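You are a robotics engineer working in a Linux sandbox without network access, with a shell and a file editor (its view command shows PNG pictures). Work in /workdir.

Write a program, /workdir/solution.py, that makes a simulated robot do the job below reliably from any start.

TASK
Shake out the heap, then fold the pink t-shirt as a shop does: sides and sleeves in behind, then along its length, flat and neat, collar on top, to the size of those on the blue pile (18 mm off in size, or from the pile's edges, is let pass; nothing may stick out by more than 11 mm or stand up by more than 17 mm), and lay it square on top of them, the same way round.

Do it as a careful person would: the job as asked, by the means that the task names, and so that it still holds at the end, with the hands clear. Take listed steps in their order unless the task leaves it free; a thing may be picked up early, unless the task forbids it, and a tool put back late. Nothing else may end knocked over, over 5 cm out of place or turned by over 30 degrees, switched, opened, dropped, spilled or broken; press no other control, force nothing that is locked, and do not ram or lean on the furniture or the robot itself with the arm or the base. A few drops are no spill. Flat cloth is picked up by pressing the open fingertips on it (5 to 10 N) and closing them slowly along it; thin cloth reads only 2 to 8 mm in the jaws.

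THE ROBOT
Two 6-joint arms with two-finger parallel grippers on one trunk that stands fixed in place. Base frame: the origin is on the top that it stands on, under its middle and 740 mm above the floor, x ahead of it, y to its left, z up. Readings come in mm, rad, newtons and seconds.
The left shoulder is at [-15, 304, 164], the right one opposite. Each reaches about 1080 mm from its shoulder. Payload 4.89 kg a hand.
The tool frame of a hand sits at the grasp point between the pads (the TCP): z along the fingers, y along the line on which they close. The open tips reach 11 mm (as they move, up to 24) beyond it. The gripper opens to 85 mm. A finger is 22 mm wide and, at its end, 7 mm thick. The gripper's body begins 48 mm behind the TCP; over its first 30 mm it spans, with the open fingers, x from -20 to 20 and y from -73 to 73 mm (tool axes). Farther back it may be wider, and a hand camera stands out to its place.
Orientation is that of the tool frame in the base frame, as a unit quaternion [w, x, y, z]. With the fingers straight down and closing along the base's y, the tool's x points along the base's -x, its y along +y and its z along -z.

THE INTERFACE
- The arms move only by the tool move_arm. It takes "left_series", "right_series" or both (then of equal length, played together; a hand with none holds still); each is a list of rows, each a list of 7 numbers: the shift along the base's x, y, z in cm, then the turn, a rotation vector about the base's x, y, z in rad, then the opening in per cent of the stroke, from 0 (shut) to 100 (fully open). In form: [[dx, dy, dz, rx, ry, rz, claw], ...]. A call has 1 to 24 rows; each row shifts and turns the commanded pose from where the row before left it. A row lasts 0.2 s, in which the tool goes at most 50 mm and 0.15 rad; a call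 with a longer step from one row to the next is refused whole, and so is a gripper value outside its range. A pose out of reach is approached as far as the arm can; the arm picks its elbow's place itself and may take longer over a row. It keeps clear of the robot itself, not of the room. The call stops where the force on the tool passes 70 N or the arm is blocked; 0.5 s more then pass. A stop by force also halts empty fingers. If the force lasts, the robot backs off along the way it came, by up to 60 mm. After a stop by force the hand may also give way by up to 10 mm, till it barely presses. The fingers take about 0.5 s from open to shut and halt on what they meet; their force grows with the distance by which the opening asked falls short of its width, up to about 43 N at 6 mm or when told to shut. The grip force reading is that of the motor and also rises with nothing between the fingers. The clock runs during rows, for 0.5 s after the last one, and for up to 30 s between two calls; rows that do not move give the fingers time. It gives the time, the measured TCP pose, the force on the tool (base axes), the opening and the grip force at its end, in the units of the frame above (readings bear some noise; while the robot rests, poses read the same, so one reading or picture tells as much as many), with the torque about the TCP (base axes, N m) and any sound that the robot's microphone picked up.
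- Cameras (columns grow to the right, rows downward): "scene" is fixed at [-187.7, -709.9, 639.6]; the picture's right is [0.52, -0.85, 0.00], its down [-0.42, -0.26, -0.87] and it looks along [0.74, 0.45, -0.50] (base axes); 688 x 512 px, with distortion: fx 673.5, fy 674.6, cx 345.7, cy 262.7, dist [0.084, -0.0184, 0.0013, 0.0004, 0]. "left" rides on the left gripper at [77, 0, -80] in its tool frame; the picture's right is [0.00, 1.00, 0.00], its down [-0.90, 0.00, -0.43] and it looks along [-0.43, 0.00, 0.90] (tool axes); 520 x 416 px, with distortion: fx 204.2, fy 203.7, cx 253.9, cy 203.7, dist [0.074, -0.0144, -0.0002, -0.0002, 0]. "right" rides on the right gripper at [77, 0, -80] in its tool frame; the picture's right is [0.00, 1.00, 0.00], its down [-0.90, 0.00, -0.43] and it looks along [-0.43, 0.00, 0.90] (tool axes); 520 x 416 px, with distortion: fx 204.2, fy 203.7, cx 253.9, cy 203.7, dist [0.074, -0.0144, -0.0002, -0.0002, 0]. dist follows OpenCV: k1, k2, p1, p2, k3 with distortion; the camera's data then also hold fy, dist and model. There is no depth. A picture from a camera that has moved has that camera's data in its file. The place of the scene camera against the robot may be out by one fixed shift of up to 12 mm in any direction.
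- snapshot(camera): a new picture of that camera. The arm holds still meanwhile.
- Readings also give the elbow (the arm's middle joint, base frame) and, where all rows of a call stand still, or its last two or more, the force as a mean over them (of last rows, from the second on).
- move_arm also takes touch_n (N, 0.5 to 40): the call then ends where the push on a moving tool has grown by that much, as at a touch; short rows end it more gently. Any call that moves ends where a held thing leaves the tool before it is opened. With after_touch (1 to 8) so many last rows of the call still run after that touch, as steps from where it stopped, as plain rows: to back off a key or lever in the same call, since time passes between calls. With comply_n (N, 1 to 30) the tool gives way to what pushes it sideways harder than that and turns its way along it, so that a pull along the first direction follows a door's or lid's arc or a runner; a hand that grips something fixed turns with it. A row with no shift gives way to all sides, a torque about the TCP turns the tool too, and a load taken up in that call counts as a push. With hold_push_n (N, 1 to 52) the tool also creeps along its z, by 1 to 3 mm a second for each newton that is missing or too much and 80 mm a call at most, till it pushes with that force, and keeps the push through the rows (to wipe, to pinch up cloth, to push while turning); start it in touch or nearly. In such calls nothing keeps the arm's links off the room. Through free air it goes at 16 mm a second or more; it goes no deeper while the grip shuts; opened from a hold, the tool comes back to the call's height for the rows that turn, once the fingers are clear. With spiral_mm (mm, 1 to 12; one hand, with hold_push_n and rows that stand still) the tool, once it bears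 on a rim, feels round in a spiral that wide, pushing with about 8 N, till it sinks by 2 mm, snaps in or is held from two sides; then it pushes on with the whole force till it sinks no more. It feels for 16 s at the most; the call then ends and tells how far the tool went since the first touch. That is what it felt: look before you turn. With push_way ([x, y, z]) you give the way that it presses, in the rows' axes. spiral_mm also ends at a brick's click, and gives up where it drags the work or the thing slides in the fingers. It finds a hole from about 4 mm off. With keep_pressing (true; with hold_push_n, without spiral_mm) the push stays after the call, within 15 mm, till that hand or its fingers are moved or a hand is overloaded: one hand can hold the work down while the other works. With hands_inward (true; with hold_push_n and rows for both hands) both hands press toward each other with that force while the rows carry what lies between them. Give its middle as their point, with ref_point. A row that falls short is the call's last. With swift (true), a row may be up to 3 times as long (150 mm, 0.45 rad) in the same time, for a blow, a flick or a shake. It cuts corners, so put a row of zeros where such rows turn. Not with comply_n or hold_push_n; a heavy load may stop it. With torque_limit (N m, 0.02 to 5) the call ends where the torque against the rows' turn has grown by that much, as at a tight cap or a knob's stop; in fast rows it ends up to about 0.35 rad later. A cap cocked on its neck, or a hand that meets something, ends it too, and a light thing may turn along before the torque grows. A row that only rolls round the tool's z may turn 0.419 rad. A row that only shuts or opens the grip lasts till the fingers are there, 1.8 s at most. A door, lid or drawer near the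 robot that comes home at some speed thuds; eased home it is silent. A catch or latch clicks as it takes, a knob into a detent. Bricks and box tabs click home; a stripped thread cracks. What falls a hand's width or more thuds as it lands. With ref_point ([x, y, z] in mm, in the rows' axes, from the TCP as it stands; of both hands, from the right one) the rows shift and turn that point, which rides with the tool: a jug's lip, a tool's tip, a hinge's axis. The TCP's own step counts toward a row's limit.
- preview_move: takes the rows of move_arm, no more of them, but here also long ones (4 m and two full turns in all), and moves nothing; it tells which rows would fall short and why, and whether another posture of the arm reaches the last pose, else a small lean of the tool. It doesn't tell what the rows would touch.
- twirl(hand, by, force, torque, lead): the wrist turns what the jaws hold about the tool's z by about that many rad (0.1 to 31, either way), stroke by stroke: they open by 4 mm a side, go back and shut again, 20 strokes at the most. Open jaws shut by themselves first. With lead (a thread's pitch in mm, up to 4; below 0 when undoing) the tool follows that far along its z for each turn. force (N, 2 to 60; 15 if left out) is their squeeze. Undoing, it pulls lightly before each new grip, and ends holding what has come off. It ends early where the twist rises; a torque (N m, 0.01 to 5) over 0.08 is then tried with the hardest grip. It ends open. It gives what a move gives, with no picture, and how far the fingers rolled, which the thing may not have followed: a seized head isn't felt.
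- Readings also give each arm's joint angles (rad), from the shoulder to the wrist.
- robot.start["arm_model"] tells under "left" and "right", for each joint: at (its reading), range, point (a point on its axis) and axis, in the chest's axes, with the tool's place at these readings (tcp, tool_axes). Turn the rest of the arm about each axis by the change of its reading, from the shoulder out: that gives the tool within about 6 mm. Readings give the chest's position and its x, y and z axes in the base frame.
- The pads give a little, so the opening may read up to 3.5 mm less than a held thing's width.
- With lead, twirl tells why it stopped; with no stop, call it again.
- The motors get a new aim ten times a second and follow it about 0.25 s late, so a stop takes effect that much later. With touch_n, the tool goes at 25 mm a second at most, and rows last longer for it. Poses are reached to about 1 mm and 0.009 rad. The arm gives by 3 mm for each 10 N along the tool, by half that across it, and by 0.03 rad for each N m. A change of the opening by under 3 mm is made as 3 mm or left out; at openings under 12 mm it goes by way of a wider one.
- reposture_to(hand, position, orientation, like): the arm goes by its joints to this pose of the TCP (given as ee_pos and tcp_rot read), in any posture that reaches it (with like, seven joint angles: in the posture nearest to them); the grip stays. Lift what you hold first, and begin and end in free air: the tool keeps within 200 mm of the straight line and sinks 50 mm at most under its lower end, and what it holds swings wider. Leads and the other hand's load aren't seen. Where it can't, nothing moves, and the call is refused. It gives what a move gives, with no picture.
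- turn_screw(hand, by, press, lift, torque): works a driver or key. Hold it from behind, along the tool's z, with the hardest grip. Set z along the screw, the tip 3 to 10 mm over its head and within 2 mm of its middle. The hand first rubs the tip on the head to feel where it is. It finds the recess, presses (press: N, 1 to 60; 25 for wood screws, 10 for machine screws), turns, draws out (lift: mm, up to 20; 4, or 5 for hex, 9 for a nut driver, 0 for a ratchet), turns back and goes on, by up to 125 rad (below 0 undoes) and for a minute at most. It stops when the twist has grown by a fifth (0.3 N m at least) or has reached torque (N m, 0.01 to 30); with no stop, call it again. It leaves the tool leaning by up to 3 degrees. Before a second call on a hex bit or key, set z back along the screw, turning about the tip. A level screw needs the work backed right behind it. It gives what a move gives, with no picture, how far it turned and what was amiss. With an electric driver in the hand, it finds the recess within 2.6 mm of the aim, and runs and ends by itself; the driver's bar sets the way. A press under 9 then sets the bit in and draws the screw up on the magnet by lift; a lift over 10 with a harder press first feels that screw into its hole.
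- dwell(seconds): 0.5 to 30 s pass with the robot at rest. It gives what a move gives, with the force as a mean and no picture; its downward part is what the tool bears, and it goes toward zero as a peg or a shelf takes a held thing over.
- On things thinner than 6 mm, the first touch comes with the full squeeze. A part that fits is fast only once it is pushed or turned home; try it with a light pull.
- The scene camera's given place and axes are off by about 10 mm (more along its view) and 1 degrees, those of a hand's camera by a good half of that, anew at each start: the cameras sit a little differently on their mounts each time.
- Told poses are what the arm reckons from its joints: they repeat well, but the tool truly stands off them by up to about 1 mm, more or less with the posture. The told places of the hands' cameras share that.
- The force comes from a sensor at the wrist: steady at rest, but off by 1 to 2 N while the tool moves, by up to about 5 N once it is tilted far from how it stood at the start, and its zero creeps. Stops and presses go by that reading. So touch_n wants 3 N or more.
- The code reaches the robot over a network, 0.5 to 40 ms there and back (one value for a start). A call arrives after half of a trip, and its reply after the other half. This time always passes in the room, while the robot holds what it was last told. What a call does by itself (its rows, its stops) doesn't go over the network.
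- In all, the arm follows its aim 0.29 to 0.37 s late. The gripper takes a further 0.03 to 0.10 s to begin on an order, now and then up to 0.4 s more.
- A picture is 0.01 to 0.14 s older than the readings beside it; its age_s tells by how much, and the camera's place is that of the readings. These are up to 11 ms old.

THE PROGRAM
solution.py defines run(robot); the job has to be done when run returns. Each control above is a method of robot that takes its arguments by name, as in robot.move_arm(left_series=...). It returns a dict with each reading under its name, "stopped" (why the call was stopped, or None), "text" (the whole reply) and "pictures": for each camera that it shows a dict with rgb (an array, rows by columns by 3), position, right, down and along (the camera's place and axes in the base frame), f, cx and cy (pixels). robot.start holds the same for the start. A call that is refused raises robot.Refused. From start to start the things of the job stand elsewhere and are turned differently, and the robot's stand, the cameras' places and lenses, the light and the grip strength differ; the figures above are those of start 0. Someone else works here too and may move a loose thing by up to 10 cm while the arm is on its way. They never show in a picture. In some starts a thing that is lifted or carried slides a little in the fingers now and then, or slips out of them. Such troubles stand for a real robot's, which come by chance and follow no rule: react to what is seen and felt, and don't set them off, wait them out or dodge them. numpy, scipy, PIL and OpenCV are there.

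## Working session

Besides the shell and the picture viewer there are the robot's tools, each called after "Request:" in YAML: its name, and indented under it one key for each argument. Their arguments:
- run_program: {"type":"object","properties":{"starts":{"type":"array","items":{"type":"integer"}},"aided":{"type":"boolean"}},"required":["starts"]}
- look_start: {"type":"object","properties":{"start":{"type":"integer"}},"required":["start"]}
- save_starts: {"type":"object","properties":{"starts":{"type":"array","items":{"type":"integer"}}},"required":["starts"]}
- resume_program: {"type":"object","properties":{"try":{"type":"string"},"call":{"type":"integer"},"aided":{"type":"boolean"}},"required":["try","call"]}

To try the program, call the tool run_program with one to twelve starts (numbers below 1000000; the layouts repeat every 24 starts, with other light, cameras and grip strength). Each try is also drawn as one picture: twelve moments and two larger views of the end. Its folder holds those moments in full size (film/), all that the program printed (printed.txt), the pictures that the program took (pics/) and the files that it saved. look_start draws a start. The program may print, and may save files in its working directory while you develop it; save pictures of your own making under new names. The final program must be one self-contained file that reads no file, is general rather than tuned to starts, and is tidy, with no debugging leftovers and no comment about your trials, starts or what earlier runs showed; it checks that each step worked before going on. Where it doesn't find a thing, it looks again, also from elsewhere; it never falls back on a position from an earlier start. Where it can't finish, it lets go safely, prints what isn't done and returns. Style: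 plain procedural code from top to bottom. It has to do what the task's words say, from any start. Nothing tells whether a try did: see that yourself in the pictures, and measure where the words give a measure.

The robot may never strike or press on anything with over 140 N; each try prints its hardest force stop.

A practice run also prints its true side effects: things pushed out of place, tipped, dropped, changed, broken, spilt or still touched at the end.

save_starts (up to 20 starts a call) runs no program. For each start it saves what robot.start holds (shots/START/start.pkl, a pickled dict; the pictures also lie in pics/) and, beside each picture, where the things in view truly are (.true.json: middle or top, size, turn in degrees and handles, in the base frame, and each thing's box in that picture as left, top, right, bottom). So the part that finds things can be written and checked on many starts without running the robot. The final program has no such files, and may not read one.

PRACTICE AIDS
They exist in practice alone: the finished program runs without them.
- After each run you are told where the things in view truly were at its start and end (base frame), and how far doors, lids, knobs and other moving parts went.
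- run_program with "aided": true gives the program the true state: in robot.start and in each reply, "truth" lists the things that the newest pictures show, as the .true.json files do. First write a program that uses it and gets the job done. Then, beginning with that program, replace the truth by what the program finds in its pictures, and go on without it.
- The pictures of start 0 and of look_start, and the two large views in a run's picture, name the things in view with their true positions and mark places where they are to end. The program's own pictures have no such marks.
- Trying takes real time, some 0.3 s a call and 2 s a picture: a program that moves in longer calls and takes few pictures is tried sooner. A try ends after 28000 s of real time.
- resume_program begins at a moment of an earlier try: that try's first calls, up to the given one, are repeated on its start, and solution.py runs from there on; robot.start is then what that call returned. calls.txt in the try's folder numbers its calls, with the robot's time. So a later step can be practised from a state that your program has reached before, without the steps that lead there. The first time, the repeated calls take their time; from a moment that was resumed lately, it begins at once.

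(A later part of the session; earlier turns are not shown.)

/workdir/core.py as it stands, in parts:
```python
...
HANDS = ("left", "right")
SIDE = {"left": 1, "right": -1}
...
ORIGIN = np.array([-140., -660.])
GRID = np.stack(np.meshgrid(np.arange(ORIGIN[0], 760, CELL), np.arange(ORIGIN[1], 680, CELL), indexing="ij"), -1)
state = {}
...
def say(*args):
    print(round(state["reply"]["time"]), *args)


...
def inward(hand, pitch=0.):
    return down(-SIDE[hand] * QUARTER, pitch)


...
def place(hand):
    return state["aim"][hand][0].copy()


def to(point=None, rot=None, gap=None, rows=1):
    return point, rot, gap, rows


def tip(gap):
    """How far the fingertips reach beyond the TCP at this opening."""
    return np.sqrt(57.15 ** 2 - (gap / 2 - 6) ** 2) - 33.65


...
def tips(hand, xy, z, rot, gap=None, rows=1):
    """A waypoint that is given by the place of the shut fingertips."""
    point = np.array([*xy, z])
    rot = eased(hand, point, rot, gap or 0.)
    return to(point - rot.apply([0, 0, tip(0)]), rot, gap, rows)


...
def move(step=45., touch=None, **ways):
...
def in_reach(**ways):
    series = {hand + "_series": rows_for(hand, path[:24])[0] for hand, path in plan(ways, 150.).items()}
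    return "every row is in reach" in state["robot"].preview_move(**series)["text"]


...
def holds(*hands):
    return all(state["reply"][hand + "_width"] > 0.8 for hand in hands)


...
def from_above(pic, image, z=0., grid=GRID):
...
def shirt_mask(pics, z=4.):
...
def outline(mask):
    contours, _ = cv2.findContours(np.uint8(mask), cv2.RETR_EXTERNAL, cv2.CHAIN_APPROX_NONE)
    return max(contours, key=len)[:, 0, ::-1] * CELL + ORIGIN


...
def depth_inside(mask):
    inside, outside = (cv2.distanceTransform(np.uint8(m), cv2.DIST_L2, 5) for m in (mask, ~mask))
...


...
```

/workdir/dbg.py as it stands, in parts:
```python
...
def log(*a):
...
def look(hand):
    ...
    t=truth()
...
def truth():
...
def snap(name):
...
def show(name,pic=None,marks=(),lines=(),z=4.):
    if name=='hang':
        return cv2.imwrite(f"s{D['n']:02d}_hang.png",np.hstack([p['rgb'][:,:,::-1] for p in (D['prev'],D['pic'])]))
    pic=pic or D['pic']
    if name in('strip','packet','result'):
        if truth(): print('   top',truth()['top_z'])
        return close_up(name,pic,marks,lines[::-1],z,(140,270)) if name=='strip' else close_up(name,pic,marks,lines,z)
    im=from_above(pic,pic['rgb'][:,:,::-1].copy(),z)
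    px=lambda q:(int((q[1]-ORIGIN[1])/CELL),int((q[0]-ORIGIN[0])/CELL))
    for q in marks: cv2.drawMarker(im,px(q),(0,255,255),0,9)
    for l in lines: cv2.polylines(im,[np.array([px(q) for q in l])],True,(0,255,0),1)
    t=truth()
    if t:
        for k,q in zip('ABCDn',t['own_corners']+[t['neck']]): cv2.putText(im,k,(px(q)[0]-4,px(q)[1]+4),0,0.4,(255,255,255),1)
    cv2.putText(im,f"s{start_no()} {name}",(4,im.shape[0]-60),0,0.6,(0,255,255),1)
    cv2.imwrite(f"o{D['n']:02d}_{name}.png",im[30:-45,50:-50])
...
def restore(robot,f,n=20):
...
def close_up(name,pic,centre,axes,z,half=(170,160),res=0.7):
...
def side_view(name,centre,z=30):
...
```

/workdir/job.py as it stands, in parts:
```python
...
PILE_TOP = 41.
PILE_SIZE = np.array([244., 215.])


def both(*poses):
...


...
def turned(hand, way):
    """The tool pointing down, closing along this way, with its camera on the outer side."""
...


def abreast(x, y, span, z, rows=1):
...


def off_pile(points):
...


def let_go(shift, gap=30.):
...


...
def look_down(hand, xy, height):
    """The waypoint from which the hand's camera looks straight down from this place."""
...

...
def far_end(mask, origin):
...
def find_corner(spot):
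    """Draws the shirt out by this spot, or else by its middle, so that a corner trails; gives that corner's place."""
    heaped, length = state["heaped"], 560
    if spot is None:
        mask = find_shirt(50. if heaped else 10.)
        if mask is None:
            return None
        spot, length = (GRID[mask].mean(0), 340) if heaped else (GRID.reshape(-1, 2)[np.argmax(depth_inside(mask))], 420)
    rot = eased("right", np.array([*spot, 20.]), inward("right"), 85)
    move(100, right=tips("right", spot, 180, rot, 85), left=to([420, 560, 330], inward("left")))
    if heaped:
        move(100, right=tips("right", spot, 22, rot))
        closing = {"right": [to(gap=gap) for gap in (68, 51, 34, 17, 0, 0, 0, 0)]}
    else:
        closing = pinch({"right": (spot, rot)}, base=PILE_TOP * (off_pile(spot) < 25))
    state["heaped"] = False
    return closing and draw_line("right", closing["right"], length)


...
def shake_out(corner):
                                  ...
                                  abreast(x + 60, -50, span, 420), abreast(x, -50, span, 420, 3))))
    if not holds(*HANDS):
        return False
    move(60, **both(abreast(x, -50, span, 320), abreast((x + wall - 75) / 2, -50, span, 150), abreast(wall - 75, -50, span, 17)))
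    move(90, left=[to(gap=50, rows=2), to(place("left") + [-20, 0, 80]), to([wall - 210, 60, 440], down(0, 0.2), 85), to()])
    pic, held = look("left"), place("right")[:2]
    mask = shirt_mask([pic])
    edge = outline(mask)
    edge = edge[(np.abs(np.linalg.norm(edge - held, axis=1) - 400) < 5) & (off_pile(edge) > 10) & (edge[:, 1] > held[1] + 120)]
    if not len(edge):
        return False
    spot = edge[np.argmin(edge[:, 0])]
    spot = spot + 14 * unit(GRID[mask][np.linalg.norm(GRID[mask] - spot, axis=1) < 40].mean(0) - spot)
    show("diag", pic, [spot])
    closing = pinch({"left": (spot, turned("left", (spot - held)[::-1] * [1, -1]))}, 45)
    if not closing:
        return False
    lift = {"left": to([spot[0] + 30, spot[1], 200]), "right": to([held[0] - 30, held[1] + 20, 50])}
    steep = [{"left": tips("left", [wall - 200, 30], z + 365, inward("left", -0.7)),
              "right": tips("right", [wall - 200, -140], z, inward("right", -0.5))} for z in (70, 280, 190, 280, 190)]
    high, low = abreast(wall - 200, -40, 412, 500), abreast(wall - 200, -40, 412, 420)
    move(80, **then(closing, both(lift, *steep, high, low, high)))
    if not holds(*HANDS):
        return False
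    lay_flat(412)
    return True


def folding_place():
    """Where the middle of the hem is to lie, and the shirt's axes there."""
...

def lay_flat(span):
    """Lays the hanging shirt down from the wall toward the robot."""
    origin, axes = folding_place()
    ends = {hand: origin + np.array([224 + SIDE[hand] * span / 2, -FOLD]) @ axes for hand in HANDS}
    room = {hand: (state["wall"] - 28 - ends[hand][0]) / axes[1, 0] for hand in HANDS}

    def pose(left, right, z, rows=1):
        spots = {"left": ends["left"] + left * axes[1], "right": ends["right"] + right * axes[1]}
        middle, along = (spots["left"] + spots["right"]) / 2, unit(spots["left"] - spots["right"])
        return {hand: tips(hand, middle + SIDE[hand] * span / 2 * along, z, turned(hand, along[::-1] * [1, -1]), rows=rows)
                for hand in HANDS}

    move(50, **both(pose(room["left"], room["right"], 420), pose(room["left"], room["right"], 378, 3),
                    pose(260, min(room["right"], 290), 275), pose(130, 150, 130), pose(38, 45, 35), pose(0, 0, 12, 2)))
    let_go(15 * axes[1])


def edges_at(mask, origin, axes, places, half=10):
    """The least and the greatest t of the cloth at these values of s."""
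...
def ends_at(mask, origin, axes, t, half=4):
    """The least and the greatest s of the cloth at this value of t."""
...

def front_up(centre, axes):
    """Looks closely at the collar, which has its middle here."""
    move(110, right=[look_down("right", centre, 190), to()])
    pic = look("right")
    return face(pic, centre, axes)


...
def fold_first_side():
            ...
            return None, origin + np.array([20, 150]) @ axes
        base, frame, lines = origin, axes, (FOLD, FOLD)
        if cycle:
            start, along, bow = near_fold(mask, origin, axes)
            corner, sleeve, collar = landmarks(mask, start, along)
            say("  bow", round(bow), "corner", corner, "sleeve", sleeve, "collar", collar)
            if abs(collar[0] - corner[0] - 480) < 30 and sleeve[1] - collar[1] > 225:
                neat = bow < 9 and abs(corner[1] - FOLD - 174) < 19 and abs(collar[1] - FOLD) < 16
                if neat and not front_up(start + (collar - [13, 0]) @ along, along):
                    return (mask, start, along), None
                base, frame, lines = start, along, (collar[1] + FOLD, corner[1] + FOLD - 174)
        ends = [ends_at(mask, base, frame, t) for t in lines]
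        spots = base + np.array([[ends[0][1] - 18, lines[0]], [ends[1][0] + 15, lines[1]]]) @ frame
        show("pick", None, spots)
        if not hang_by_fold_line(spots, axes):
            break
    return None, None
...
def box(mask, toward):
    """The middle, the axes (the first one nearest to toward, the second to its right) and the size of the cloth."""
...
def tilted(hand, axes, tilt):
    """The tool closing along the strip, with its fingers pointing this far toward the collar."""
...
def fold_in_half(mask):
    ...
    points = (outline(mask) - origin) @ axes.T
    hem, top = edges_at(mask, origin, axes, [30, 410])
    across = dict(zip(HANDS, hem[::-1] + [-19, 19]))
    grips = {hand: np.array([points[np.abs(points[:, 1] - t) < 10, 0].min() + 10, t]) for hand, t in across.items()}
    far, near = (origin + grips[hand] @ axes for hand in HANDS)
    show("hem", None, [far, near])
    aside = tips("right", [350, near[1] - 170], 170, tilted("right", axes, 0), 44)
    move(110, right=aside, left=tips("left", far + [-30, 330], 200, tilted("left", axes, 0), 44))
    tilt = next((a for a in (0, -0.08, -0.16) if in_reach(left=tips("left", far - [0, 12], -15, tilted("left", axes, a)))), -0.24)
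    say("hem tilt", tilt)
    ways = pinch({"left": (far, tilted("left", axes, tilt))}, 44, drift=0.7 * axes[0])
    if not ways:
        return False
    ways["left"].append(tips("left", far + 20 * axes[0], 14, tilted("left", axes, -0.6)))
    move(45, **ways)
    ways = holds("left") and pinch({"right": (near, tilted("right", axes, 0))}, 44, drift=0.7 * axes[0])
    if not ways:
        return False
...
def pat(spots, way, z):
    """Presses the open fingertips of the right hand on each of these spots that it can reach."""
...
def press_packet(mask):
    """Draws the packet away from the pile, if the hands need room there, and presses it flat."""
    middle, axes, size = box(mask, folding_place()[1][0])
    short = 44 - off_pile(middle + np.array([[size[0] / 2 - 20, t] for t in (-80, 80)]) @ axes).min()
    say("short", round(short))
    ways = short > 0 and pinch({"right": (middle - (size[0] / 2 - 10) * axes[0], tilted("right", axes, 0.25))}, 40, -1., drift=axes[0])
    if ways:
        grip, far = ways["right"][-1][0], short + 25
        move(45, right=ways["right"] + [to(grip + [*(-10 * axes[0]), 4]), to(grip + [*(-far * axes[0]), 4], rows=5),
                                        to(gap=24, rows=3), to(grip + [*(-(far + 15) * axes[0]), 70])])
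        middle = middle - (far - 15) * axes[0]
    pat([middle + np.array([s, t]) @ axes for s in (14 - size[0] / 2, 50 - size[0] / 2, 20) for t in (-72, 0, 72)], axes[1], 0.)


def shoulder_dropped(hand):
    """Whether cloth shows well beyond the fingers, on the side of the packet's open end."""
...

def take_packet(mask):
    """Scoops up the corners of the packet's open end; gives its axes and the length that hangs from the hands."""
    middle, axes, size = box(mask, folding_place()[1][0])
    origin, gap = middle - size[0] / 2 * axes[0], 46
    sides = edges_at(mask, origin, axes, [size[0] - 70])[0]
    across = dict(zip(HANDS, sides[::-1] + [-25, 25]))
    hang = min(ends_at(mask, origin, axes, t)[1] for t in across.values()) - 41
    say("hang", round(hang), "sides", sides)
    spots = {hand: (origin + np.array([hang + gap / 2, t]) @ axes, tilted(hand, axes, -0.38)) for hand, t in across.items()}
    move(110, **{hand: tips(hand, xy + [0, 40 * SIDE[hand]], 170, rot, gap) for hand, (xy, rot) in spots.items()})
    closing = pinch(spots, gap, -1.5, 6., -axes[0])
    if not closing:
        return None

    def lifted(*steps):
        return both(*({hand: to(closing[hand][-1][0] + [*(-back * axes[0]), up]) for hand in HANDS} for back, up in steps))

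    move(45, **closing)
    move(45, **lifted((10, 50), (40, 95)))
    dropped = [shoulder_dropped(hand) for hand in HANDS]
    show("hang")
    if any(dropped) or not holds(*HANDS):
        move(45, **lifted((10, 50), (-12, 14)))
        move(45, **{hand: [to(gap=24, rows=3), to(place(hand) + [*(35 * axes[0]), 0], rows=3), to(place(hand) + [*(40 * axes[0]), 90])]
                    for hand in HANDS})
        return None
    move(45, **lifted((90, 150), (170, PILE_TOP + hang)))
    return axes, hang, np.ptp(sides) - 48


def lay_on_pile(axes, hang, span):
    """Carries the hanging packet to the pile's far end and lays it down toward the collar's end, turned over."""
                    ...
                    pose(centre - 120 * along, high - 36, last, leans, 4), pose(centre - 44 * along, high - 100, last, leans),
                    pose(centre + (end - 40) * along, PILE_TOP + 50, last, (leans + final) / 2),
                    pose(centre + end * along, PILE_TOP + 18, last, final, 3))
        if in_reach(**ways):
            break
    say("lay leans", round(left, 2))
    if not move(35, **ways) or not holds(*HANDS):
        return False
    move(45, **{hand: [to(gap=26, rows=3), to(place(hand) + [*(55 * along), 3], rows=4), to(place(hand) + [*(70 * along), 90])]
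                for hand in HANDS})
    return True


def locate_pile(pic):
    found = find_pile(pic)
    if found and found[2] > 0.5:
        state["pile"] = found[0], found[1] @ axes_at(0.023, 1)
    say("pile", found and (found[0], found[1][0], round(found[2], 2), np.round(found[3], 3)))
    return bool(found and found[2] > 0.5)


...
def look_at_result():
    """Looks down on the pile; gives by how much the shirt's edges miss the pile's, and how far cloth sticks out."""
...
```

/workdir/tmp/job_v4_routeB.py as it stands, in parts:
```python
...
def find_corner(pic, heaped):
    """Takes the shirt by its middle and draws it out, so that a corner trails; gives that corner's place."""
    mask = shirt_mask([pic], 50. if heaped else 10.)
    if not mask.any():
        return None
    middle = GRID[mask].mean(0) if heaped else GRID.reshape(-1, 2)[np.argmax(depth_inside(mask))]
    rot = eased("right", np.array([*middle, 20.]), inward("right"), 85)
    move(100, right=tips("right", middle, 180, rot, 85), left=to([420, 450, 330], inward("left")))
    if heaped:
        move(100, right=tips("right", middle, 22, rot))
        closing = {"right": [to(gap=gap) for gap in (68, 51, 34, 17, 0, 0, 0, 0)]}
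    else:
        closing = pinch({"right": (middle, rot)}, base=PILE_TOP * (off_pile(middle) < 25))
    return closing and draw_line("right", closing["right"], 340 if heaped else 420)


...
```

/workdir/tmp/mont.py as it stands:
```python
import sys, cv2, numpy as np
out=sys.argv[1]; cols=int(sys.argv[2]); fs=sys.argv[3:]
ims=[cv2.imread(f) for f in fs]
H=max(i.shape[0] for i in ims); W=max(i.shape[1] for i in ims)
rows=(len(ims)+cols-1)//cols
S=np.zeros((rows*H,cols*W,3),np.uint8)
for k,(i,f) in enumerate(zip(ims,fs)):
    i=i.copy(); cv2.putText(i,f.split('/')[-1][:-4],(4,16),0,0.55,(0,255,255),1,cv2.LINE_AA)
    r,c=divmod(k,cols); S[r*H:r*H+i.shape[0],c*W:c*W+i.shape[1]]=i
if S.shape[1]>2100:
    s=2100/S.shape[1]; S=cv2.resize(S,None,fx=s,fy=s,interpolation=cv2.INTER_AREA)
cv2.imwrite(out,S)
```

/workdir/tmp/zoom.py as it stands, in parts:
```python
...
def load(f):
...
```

```bash
cd /workdir; for s in 0 11; do grep -E "t=2(0[3-9]|1[0-4]|2[0-9]|3[0-3])" runs/035_start$s/log.txt | cut -c1-150; echo; done; python3 - <<'EOF'
import pickle,sys
from job import *
for s,f in ((0,22),(0,26),(1,22),(5,22),(6,22),(9,22),(11,22),(14,23),(18,22),(22,22)):
    pic,t,st=pickle.load(open(f'runs/035_start{s}/p{f}.pkl','rb')); state.update(st)
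    mask=shirt_mask([pic],12.); m,ax,size=box(mask,folding_place()[1][0]); o=m-size[0]/2*ax[0]
    sides=edges_at(mask,o,ax,[size[0]-70])[0]; ac=sides[::-1]+[-25,25]; hang=min(ends_at(mask,o,ax,t)[1] for t in ac)-41
    print(s,f,'grip to pile',[round(float(off_pile(o+np.array([hang,t])@ax))) for t in ac],'knuckle',[round(float(off_pile(o+np.array([hang+100,t])@ax))) for t in ac],'ends',[round(ends_at(mask,o,ax,t)[1]) for t in ac],size.round(), np.round(o+np.array([hang,0])@ax))
EOF
```

```text
[2489s t=205.4] L[329  75 190] F[-1.6  0.6  0.5] w46.4 g0.0 R[166 -58 191] F[-0.2 -0.2 -0.8] w46.4 g0.1 
[2494s t=206.7] L[329  35  54] F[-1.5  0.3  0.9] w46.4 g0.0 R[167 -20  54] F[ 0.  -0.1 -1.1] w46.4 g0.2 
[2505s t=207.8] L[330  34  29] F[-2.   1.2  4.6] w46.7 g0.6 R[167 -19  31] F[-0.7  1.3  4.4] w46.7 g0.4 
[2561s t=210.2] L[337  12  28] F[-2.6 -2.7 18.8] w6.7 g35.9 R[174 -40  28] F[ 1.2 -0.5 17.9] w7.5 g32.6 
[2597s t=211.8] L[348 -25 116] F[-1.7  0.3 -0.6] w5.5 g30.1 R[186 -78 117] F[ 0.3 -0.3 -0.9] w6.7 g29.1 
[2627s t=213.4] L[332  25  36] F[-1.5 -1.6  4.2] w5.5 g31.4 R[170 -30  37] F[ 0.3 -0.6  1. ] w6.7 g29.1 
[2677s t=222.0] L[323  92 191] F[-1.6  0.1  0.4] w46.1 g0.1 R[157 -46 191] F[ 0.  -0.6 -0.1] w46.1 g0.1 
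[2681s t=223.2] L[324  52  53] F[-1.2 -0.2  0.1] w46.1 g0.1 R[157  -6  53] F[-0.1 -0.5 -0.4] w46.1 g0.1 
[2692s t=224.3] L[324  52  30] F[-2.7 -1.2  8.5] w45.5 g0.1 R[157  -6  30] F[-1.   0.5  4. ] w46.1 g0.2 
[2889s t=231.1] L[331  30  29] F[-2.5  1.5 15.7] w6.7 g21.9 R[166 -26  28] F[ 0.4  1.3 17.6] w8.4 g43.3 
[2932s t=233.1] L[343  -7 117] F[-2.   0.1  0. ] w4.3 g42.8 R[178 -65 117] F[ 0.3 -0.1 -1.1] w7.2 g39.1 

[2316s t=203.6] L[341  55 191] F[ 1.4 -0.2 -0.4] w46.4 g0.0 R[180 -67 192] F[ 0.8 -0.7  2.1] w46.4 g0.1 
[2317s t=204.9] L[341  14  54] F[ 1.4 -1.1 -0.1] w46.4 g0.1 R[180 -29  54] F[0.4 0.9 2.1] w46.4 g0.0 
[2325s t=206.0] L[341  13  30] F[ 0.4 -0.2  3.1] w46.4 g0.1 R[179 -28  30] F[-1.  -0.4  5.8] w46.4 g0.1 
[2460s t=212.8] L[347  -8  27] F[ 0.4  1.8 12.1] w6.8 g7.6 R[186 -49  27] F[-0.1  0.  17.6] w8.4 g21.4 
[2488s t=214.3] L[356 -46 117] F[ 0.8 -0.7 -1. ] w3.6 g32.7 R[195 -88 117] F[-0.2  0.   0.5] w6.5 g15.0 
[2541s t=221.3] L[274 197 300] F[-0.8  0.  -0.9] w85.2 g0.0 R[ 333 -130  330] F[-0.6  0.7 -0.5] w84.8 g0.0 
[2546s t=224.2] L[338  58 191] F[ 1.  -0.4 -0.4] w46.4 g0.0 R[176 -62 191] F[ 0.8 -0.2  2.5] w46.0 g0.1 
[2551s t=225.5] L[339  18  54] F[ 0.9 -0.3  0.1] w46.4 g0.1 R[176 -22  54] F[-0.2  0.2  1.8] w46.0 g0.1 
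[2559s t=226.6] L[338  18  30] F[-0.1  1.   4.6] w46.4 g1.3 R[176 -22  30] F[-0.6  0.2  5.9] w46.0 g0.0 
[2596s t=228.8] L[345  -4  26] F[ 0.1  2.4 11.3] w6.8 g16.9 R[182 -42  27] F[-0.7  1.7 14.7] w8.4 g19.1 
[2624s t=230.3] L[354 -43 117] F[ 1.6 -0.2 -0.6] w5.2 g32.7 R[192 -82 117] F[0.  0.2 1. ] w6.5 g12.8 
[2648s t=231.6] L[341   7  36] F[ 1.7 -0.4 -0.4] w5.2 g32.6 R[178 -33  37] F[ 0.7 -1.7  3.5] w6.8 g14.0 

0 22 grip to pile [93, 106] knuckle [-7, 7] ends [229, 239] [250. 229.] [254. -24.]
0 26 grip to pile [74, 91] knuckle [-26, -9] ends [236, 243] [243. 226.] [249.  -7.]
1 22 grip to pile [72, 138] knuckle [22, 52] ends [233, 242] [252. 218.] [270. -16.]
5 22 grip to pile [92, 122] knuckle [31, 23] ends [230, 240] [250. 224.] [250. -11.]
6 22 grip to pile [135, 90] knuckle [39, -5] ends [234, 242] [250. 226.] [270. -25.]
9 22 grip to pile [92, 99] knuckle [15, -1] ends [236, 246] [254. 215.] [204.  10.]
11 22 grip to pile [103, 126] knuckle [46, 43] ends [235, 242] [246. 217.] [268. -37.]
14 23 grip to pile [91, 106] knuckle [-9, 6] ends [235, 238] [251. 227.] [ 281. -123.]
18 22 grip to pile [103, 96] knuckle [3, -4] ends [235, 243] [255. 220.] [265. -52.]
22 22 grip to pile [70, 95] knuckle [33, -3] ends [241, 241] [247. 209.] [203.  12.]
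```

```bash
cd /workdir; cat > tmp/ed.py <<'EOF'
import re
class F:
    def __init__(s,f): s.f=f; s.t=open(f).read()
    def sub(s,name,new):
        m=re.search(r'^def '+name+r'\(.*?(?=^def |^[A-Z_]+ = |\Z)',s.t,re.S|re.M); assert m,name
        s.t=s.t[:m.start()]+(new.strip('\n')+'\n\n\n' if new else '')+s.t[m.end():]
    def rep(s,a,b):
        assert s.t.count(a)==1,(s.t.count(a),a); s.t=s.t.replace(a,b)
    def save(s): open(s.f,'w').write(s.t.rstrip('\n')+'\n')
EOF
python3 - <<'EOF'
import sys; sys.path.insert(0,'tmp')
from ed import F
j=F('job.py')
j.sub('face','')
j.sub('front_up','''
def front_up(tips_middle, axes):
    """Looks closely at the collar for the two dark arcs that edge the neckband at the front."""
    move(110, right=[look_down("right", tips_middle - 13 * axes[0], 190), to()])
    pic = look("right")
    grey = cv2.GaussianBlur(np.log(np.float32(pic["rgb"]).sum(2) + 10), (0, 0), 0.8)
    turns = np.linspace(0, 1.2, 24)
    rings = np.arange(50., 82)[:, None, None] * np.column_stack([-np.cos(turns), np.sin(turns)])
    best = 0.
    for s in range(-13, 13, 2):
        for t in range(-10, 11, 2):
            shade = from_above(pic, grey, 3., tips_middle + ([s, t] + rings) @ axes)
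            dip = (shade[:-8] + shade[8:]) / 2 - shade[4:-4]
            best = max(best, np.percentile(dip[2:7].max(0), 30) + np.percentile(dip[16:23].max(0), 30))
    show("face", None, tips_middle, axes, 3)
    say("  neckband", round(float(best), 3))
    return best > 0.105
''')
j.rep("front_up(start + (collar - [13, 0]) @ along, along)","front_up(start + collar @ along, along)")
j.sub('take_packet','''
def scoop(grips, gaps, axes):
    """Shuts the outer fingers along the table, under the packet's open end, while the inner ones stay on these spots."""

    def pose(hand, gap, z):
        tilt = min(np.arcsin(min(12 / (gap + 6), 1)), V["tilt"])
        rot = tilted(hand, axes, -tilt)
        middle = [*(grips[hand] + gap / 2 * np.cos(tilt) * axes[0]), z + (gap / 2 + 6) * np.sin(tilt)]
        return middle - rot.apply([0, 0, tip(gap)]), rot

    if not move(100, **{hand: [to(*pose(hand, gap, z), gap) for z in (150, 32)] for hand, gap in gaps.items()}):
        return False
    if not move(**{hand: to(*pose(hand, gap, -1.5), rows=2) for hand, gap in gaps.items()}):
        return False
    widths = {hand: [*np.linspace(gap, 14, 7), 9, 9, 9] for hand, gap in gaps.items()}
    return move(**{hand: [to(*pose(hand, w[i + 1], -1.5 + 0.8 * (i % 2)), w[i] * (w[i] > 12)) for i in range(9)]
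                   for hand, w in widths.items()})


def take_packet(mask):
    """Takes the packet by the corners of its open end; gives its axes, the length that hangs and the hands' span."""
    middle, axes, size = box(mask, folding_place()[1][0])
    origin = middle - size[0] / 2 * axes[0]
    sides = edges_at(mask, origin, axes, [size[0] - 70])[0]
    across = dict(zip(HANDS, sides[::-1] + [-25, 25]))
    ends = {hand: ends_at(mask, origin, axes, t, 10)[1] for hand, t in across.items()}
    hang = min(ends.values()) - V["depth"]
    say("hang", round(hang), "sides", sides, ends)
    grips = {hand: origin + np.array([hang, t]) @ axes for hand, t in across.items()}

    def lifted(*steps):
        return both(*({hand: tips(hand, grips[hand] - back * axes[0], z, tilted(hand, axes, -0.38)) for hand in HANDS}
                      for back, z in steps))

    move(110, **{hand: tips(hand, grips[hand] + [0, 20 + 40 * SIDE[hand]], 190, tilted(hand, axes, -0.2), 60) for hand in HANDS})
    if not scoop(grips, {hand: min(ends[hand] + 5 - hang, 75) for hand in HANDS}, axes):
        let_go([0, 0], 40)
        return None
    move(45, **lifted((10, 50), (40, 95)))
    dropped = [shoulder_dropped(hand) for hand in HANDS]
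    show("hang")
    if any(dropped) or not holds(*HANDS):
        move(45, **lifted((10, 50), (-6, 14)))
        move(45, **{hand: [to(gap=24, rows=3), to(place(hand) + [*(45 * axes[0]), 0], rows=3), to(place(hand) + [*(50 * axes[0]), 90])]
                    for hand in HANDS})
        return None
    move(45, **lifted((90, 150), (170, PILE_TOP + hang)))
    return axes, hang, np.ptp(sides) - 48
''')
j.rep("PILE_SIZE = np.array([244., 215.])\n","PILE_SIZE = np.array([244., 215.])\nV = dict(tilt=0.65, depth=50.)\n")
j.rep("to(place(hand) + [*(55 * along), 3], rows=4), to(place(hand) + [*(70 * along), 90])","to(place(hand) + [*(65 * along), 3], rows=4), to(place(hand) + [*(75 * along), 90])")
j.rep("short = 44 - off_pile(middle + np.array([[size[0] / 2 - 20, t] for t in (-80, 80)]) @ axes).min()",
      "short = -off_pile(middle + np.array([[size[0] / 2 + 50, t] for t in (-100, 0, 100)]) @ axes).min()")
# hem reach
j.rep('''    tilt = next((a for a in (0, -0.08, -0.16) if in_reach(left=tips("left", far - [0, 12], -15, tilted("left", axes, a)))), -0.24)
''','''    tilt = next((a for a in (0, -0.08, -0.16, -0.24)
                 if in_reach(left=[tips("left", far - [0, 12], z, tilted("left", axes, a)) for z in (80, 0)])), -0.32)
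''')
# diagonal pick
j.rep('''    edge = edge[(np.abs(np.linalg.norm(edge - held, axis=1) - 400) < 5) & (off_pile(edge) > 10) & (edge[:, 1] > held[1] + 120)]
    if not len(edge):
        return False
    spot = edge[np.argmin(edge[:, 0])]
''','''    apex = edge[np.argmin(edge @ [1, 0.5])]
    edge = edge[(np.linalg.norm(edge - held, axis=1) < 405) & (np.linalg.norm(edge - apex, axis=1) < 115)
                & (off_pile(edge) > 10) & (edge[:, 1] > held[1] + 120)]
    if not len(edge):
        return False
    spot = edge[np.argmax(edge @ [-1, 1])]
''')
j.rep('''    steep = [{"left": tips("left", [wall - 200, 30], z + 365, inward("left", -0.7)),
              "right": tips("right", [wall - 200, -140], z, inward("right", -0.5))} for z in (70, 280, 190, 280, 190)]
    high, low = abreast(wall - 200, -40, 412, 500), abreast(wall - 200, -40, 412, 420)
''','''    span = np.linalg.norm(spot - held) + 22
    steep = [{"left": tips("left", [wall - 200, 30], z + np.sqrt(max(span ** 2 - 190 ** 2, 0)), inward("left", -0.7)),
              "right": tips("right", [wall - 200, -140], z, inward("right", -0.5))} for z in (70, 280, 190, 280, 190)]
    high, low = abreast(wall - 200, -40, span, 500), abreast(wall - 200, -40, span, 420)
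''')
j.rep("lay_flat(412)","lay_flat(span)")
j.rep('''        spot, length = (GRID[mask].mean(0), 340) if heaped else (GRID.reshape(-1, 2)[np.argmax(depth_inside(mask))], 420)
''','''        middle = GRID[mask].mean(0)
        spot = far_end(mask, middle + [0, 40])
        if heaped or off_pile(spot) < 40:
            spot, length = (middle, 340) if heaped else (GRID.reshape(-1, 2)[np.argmax(depth_inside(mask))], 420)
''')
j.save()
d=F('dbg.py')
d.rep("    if name in('strip','packet','result'):","""    if name=='face':
        if truth():
            C,D_=np.array(truth()['own_corners'])[2:,:2]; print('   truly front',bool((C-D_)@lines[1]>0))
        return close_up(name,pic,marks,lines,3,(100,100),0.7)
    if name in('strip','packet','result'):""")
d.save()
EOF
cat > tmp/diagtest.py <<'EOF'
import sys,glob,pickle; sys.path.insert(0,'/workdir')
from job import *
ims=[]
for f in sorted(glob.glob('runs/035_*/o*_diag.png'))+sorted(glob.glob('runs/027_start[126]/o12_diag.png'))+['runs/027_start16/o12_diag.png']:
    pic,t,st=pickle.load(open(f.replace('/o','/p').replace('_diag.png','.pkl'),'rb')); state.update(st)
    mask=shirt_mask([pic]); edge=outline(mask); held=place('right')[:2]
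    apex = edge[np.argmin(edge @ [1, 0.5])]
    edge = edge[(np.linalg.norm(edge - held, axis=1) < 405) & (np.linalg.norm(edge - apex, axis=1) < 115)& (off_pile(edge) > 10) & (edge[:, 1] > held[1] + 120)]
    im=cv2.imread(f)
    if len(edge):
        spot = edge[np.argmax(edge @ [-1, 1])]; print(f,np.linalg.norm(spot-held).round(),np.linalg.norm(apex-held).round())
        for q,c in((apex,(255,0,0)),(spot,(0,255,0))): cv2.circle(im,(int((q[1]-ORIGIN[1])/2)-50,int((q[0]-ORIGIN[0])/2)-30),4,c,2)
    cv2.imwrite(f'tmp/d{len(ims):02d}.png',im[100:,80:480]); ims.append(1)
EOF
rm -f tmp/d[0-9]*.png; python3 tmp/diagtest.py; python3 tmp/mont.py tmp/m.png 6 tmp/d[0-9]*.png; grep -n "" runs/035_start11/calls.txt | sed -n 95,112p | cut -c1-120
```

```text
runs/035_start0/o12_diag.png 380.0 322.0
runs/035_start1/o12_diag.png 376.0 322.0
runs/035_start11/o12_diag.png 400.0 340.0
runs/035_start14/o12_diag.png 377.0 317.0
runs/035_start16/o12_diag.png 325.0 284.0
runs/035_start16/o17_diag.png 206.0 139.0
runs/035_start18/o12_diag.png 383.0 332.0
runs/035_start2/o12_diag.png 335.0 278.0
runs/035_start2/o17_diag.png 286.0 235.0
runs/035_start22/o12_diag.png 358.0 299.0
runs/035_start3/o12_diag.png 393.0 335.0
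runs/035_start5/o12_diag.png 389.0 327.0
runs/035_start6/o12_diag.png 372.0 316.0
runs/035_start9/o12_diag.png 358.0 294.0
runs/027_start1/o12_diag.png 402.0 354.0
runs/027_start2/o12_diag.png 399.0 351.0
runs/027_start6/o12_diag.png 405.0 364.0
runs/027_start16/o12_diag.png 323.0 280.0
95:95 198.6 s move_arm
96:96 200.7 s move_arm
97:97 200.7 s snapshot
98:98 200.8 s snapshot
99:99 203.6 s move_arm
100:100 204.9 s move_arm
101:101 206.0 s move_arm
102:102 212.8 s move_arm
103:103 214.3 s move_arm
104:104 214.4 s snapshot
105:105 214.4 s snapshot
106:106 215.7 s move_arm
107:107 218.4 s move_arm
108:108 221.3 s move_arm
109:109 221.3 s snapshot
110:110 221.5 s snapshot
111:111 224.2 s move_arm
112:112 225.5 s move_arm
```

View /workdir/tmp/m.png

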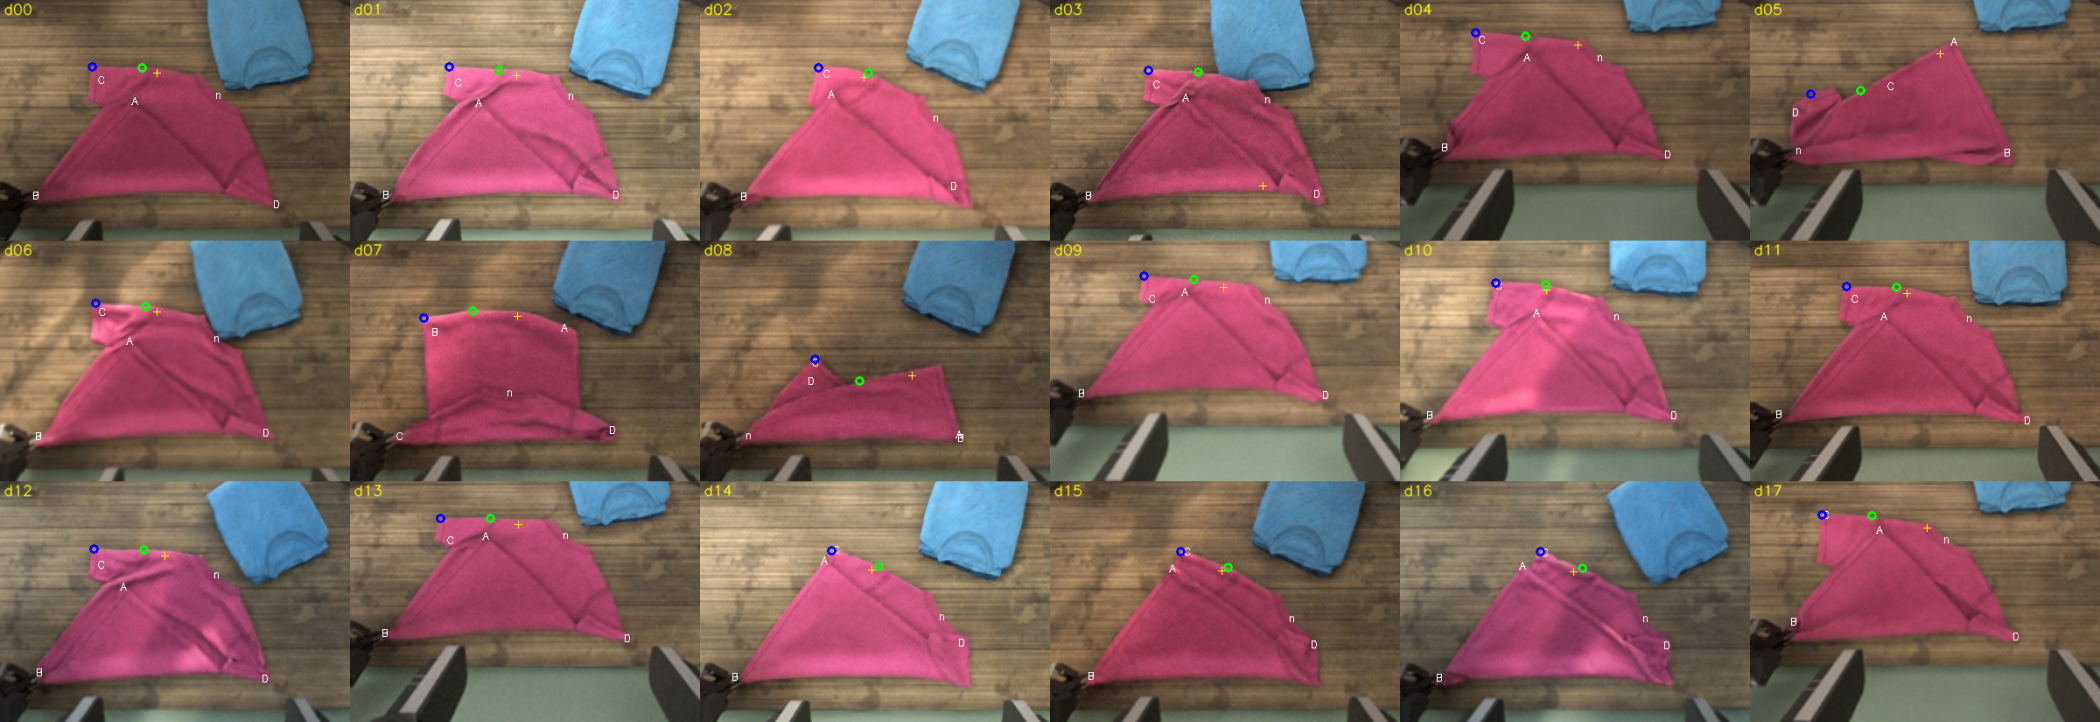

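```bash
cd /workdir; sed -i 's/np.linalg.norm(edge - apex, axis=1) < 115/np.linalg.norm(edge - apex, axis=1) < 165/' job.py; cat > solution.py <<'EOF'
import sys
sys.path.insert(0,'/workdir')
from dbg import *
from job import *
import job
def run(robot):
    restore(robot,'/workdir/runs/035_start11/p22.pkl',40)
    pic=look('right'); mask=shirt_mask([pic],12.)
    held=take_packet(mask)
    if not held: return
    snap('high')
    print(lay_on_pile(*held)); look_at_result(); side_view('side',state['pile'][0])
EOF
```

```text
(no output)
```

Request:
resume_program:
  try: "035_start11"
  call: 96
  aided: true

```text
start 11: the program ran to its end; ended at 237 s after 21 calls; force stops 0; side effects: none; picture: runs/038_start11/film.png
truly, at the start (base frame, mm): pink t-shirt middle [415.0, -355.0, 35.0], its own corners (two of the hem, then the upper outer ends) [[340.0, -383.0, 2.0], [402.0, -336.0, 1.0], [470.0, -439.0, 1.0], [330.0, -312.0, 3.0]], the middle of its top edge [521.0, -366.0, 2.0], 18% lying open
truly, at the end (base frame, mm): pink t-shirt middle [178.0, 201.0, 57.0], its own corners (two of the hem, then the upper outer ends) [[308.0, 207.0, 56.0], [267.0, 112.0, 63.0], [205.0, 247.0, 65.0], [163.0, 161.0, 51.0]], the middle of its top edge [276.0, 151.0, 51.0], 26% lying open; folded blue t-shirt middle [185.0, 197.0, 31.0], turned -110.0 degrees; folded blue t-shirt middle [195.0, 199.0, 10.0], turned -113.0 degrees
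202 hang 185 sides [-108.4  108.4] {'left': np.float64(235.1929178399725), 'right': np.float64(244.48608042341195)}
216   beyond left [157, 0, 0, 0]
216   beyond right [205, 0, 0, 0]
222 lay leans 0.15
True
   top 90.0
234 result low [11.3 -0.7] high [-1.8  4.8] size [229.2 217.9] angle -4.1 out 3.4
```

```bash
cd /workdir; cut -c1-150 runs/038_start11/log.txt; python3 tmp/mont.py tmp/m.png 2 runs/038_start11/s*.png runs/038_start11/c*.png
```

```text
TRUTH 41 {'centre': [289.0, -114.0, 10.0], 'top_z': 31.0, 'own_corners': [[311.0, 13.0, 12.0], [210.0, -8.0, 5.0], [338.0, -77.0, 9.0], [238.0, -113.0
[1542s t=204.5] L[349  38 213] F[ 0.8 -0.7 -0.6] w60.4 g0.0 R[188 -83 212] F[-0.2 -0.7  1. ] w60.4 g0.1 
[1544s t=205.8] L[344   4  57] F[ 0.8 -0.4  0.3] w55.2 g0.1 R[181 -33  56] F[-0.4 -0.4  1.1] w64.3 g0.1 
[1548s t=206.9] L[344   3  25] F[-1.  -0.1  5.4] w55.6 g1.1 R[181 -33  23] F[-1.1  0.7  7.7] w65.2 g1.2 
[1640s t=214.7] L[346  -9  26] F[0.6 0.3 5.2] w8.8 g15.5 R[185 -49  25] F[-1.1  2.7 11.9] w8.4 g12.2 
[1677s t=216.4] L[358 -56 116] F[ 0.8  0.2 -0.8] w7.6 g11.2 R[197 -97 116] F[ 0.2 -0.1  1.7] w7.6 g9.9 
TRUTH 42 {'centre': [295.0, -134.0, 39.0], 'top_z': 137.0, 'own_corners': [[333.0, -54.0, 100.0], [218.0, -74.0, 110.0], [343.0, -92.0, 38.0], [242.0,
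TRUTH 43 {'centre': [295.0, -134.0, 39.0], 'top_z': 137.0, 'own_corners': [[333.0, -54.0, 100.0], [218.0, -74.0, 110.0], [343.0, -92.0, 38.0], [242.0,
[1702s t=218.4] L[ 391 -182  247] F[ 1.3 -0.2 -0.9] w7.6 g11.8 R[ 229 -223  247] F[0.5 0.  1. ] w7.6 g10.4 
[1790s t=222.4] L[391 210 279] F[ 0.4 -0.5 -0.8] w7.2 g10.5 R[333  52 279] F[ 0.4  0.3 -0.3] w7.6 g9.7 
[1934s t=227.9] L[292 246  76] F[-0.7  1.3 -0.3] w7.2 g10.0 R[233  89  76] F[-0.8  2.2  0.6] w7.6 g10.3 
[1990s t=230.7] L[362 220 166] F[-1.6  1.2 -0.8] w25.9 g0.2 R[304  62 167] F[-1.   2.3 -0.6] w25.6 g0.1 
[2016s t=234.2] L[330 778 380] F[ 0.4 -0.4  0.2] w85.2 g0.1 R[279 176 330] F[-0.8  1.  -0.1] w84.8 g0.0 
TRUTH 44 {'centre': [178.0, 201.0, 57.0], 'top_z': 90.0, 'own_corners': [[308.0, 207.0, 56.0], [267.0, 112.0, 63.0], [205.0, 247.0, 65.0], [163.0, 161
[2021s t=236.9] L[331 778 380] F[ 0.7 -0.3  0.1] w85.2 g0.1 R[ 353 -134  130] F[-0.4  0.9 -1.7] w84.8 g0.1 
TRUTH 45 {'centre': [178.0, 201.0, 57.0], 'top_z': 90.0, 'own_corners': [[308.0, 207.0, 56.0], [267.0, 112.0, 63.0], [205.0, 247.0, 65.0], [163.0, 161
```

View /workdir/tmp/m.png

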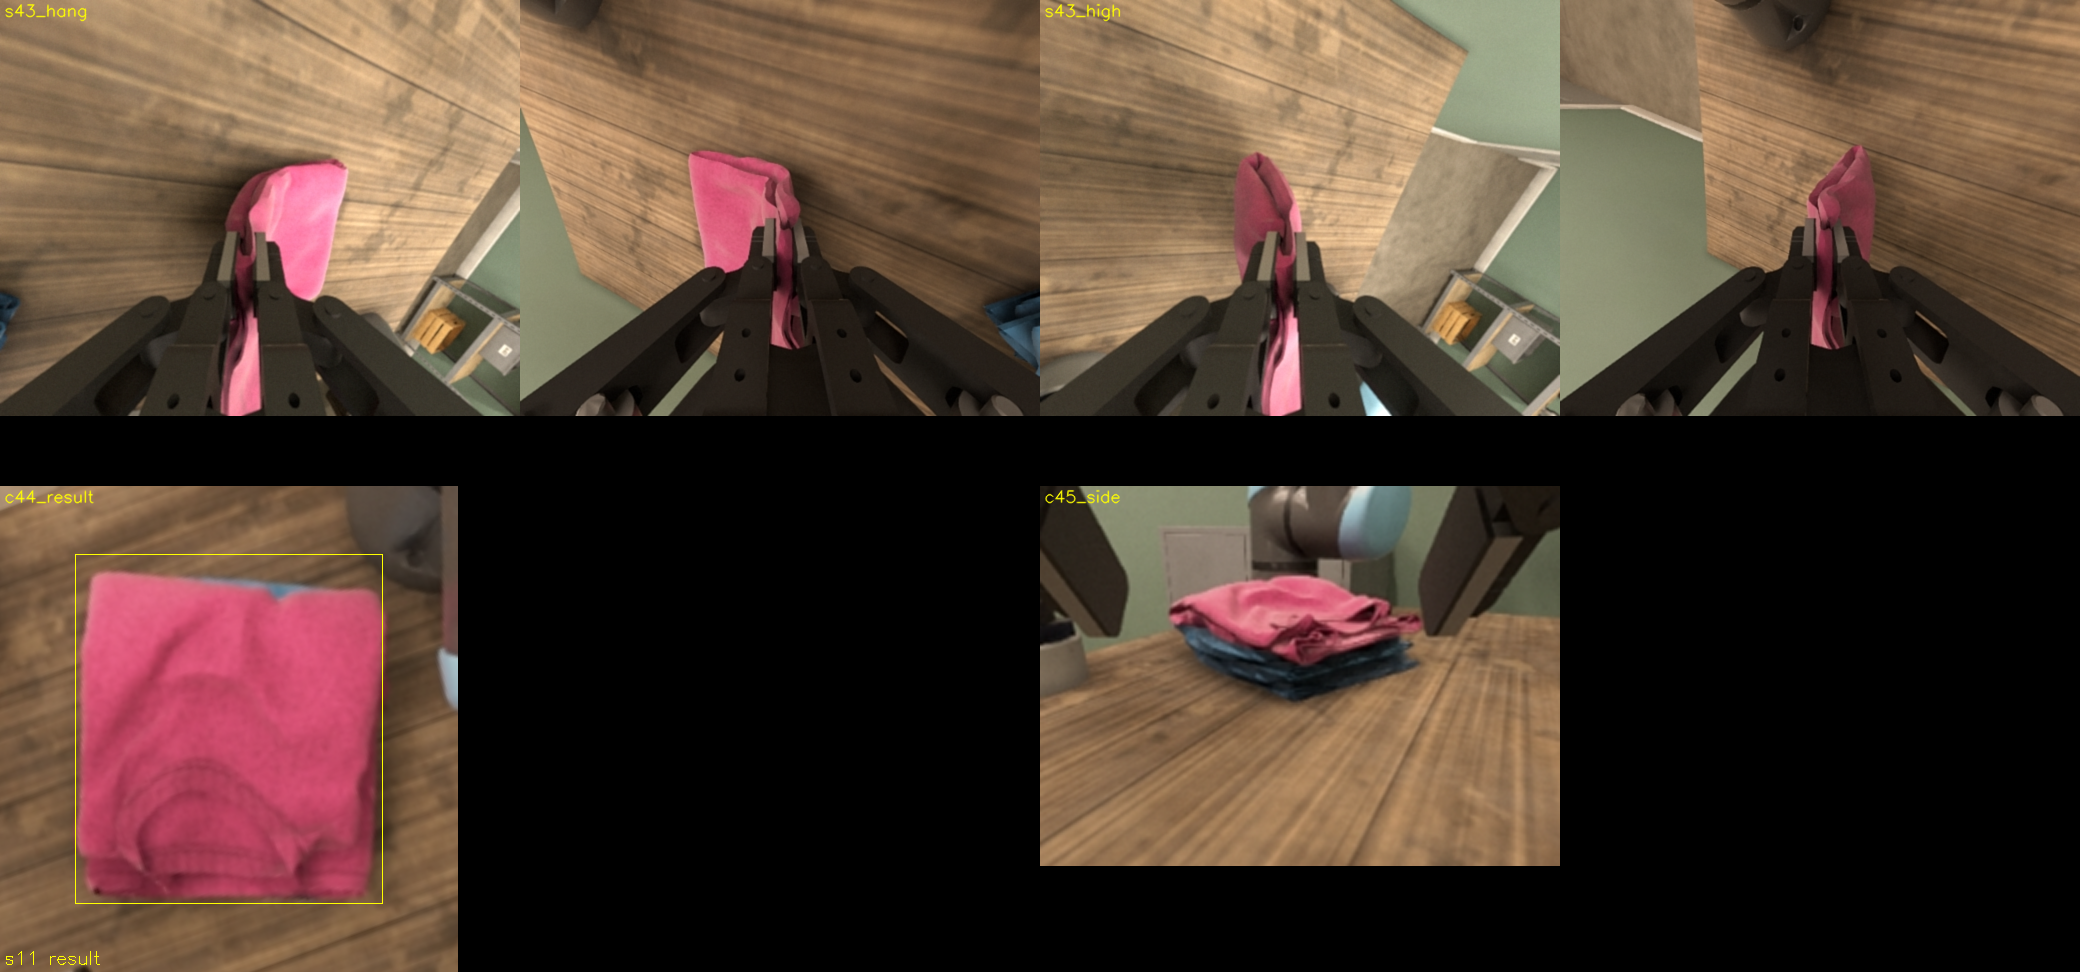

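```bash
cd /workdir; python3 - <<'EOF'
import sys; sys.path.insert(0,'tmp')
from ed import F
j=F('job.py')
j.rep('''def locate_pile(''','''def stroke(start, far, across, z):
    """Sets both hands lightly on the stacked shirt and draws its upper half this far toward the collar's end."""
    centre, axes = state["pile"]

    def pose(u, height, rows=1):
        return {hand: tips(hand, centre + np.array([u, SIDE[hand] * across]) @ axes, PILE_TOP + height,
                           turned(hand, axes[0]), 28, rows) for hand in HANDS}

    move(60, **both(pose(start, 80), pose(start, z, 3), pose(start, z)))
    move(60, **both(pose(start + far, z, 4), pose(start + far, z), pose(start + far, 90, 2)))


def locate_pile(''')
j.save()
EOF
cat > solution.py <<'EOF'
import sys
sys.path.insert(0,'/workdir')
from dbg import *
from job import *
import job
def run(robot):
    restore(robot,'/workdir/runs/035_start11/p22.pkl',40)
    pic=look('right'); mask=shirt_mask([pic],12.)
    held=take_packet(mask)
    if not held: return
    print(lay_on_pile(*held))
    stroke(55,24,82,7.)
    look_at_result(); side_view('side',state['pile'][0])
    centre, axes = state["pile"]
    move(100,right=to([*place('right')[:2],260],inward('right')))
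    pat([centre + np.array([s, t]) @ axes for s in (90,30,-35,-95) for t in (-72, 0, 72)], -axes[1], PILE_TOP)
    look_at_result(); side_view('side',state['pile'][0])
EOF
```

```text
(no output)
```

Request:
resume_program:
  try: "035_start11"
  call: 96
  aided: true

```text
start 11: the program ran to its end; ended at 264 s after 41 calls; force stops 0; side effects: none; picture: runs/039_start11/film.png
truly, at the start (base frame, mm): pink t-shirt middle [415.0, -355.0, 35.0], its own corners (two of the hem, then the upper outer ends) [[340.0, -383.0, 2.0], [402.0, -336.0, 1.0], [470.0, -439.0, 1.0], [330.0, -312.0, 3.0]], the middle of its top edge [521.0, -366.0, 2.0], 18% lying open
truly, at the end (base frame, mm): pink t-shirt middle [184.0, 196.0, 53.0], its own corners (two of the hem, then the upper outer ends) [[316.0, 203.0, 50.0], [277.0, 107.0, 55.0], [212.0, 242.0, 60.0], [168.0, 156.0, 51.0]], the middle of its top edge [283.0, 143.0, 49.0], 27% lying open; folded blue t-shirt middle [185.0, 197.0, 31.0], turned -110.0 degrees; folded blue t-shirt middle [195.0, 199.0, 10.0], turned -113.0 degrees
202 hang 185 sides [-108.4  108.4] {'left': np.float64(234.90496084489104), 'right': np.float64(244.1981234283305)}
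216   beyond left [186, 0, 0, 0]
216   beyond right [130, 0, 0, 0]
222 lay leans 0.15
True
   top 88.0
240 result low [16.1 -1.7] high [6.5 8.4] size [232.3 220.1] angle -4.3 out 2.4
245 pats 9
261.4 ['left hand out of reach, approached as far as the arm can: row 2 (row 2: the arm would meet the other arm; short by 56.0 mm and 0.122 rad)']
   top 87.0
261 result low [ 7.2 -3.6] high [4.9 6.5] size [231.  218.5] angle -6.6 out 8.9
```

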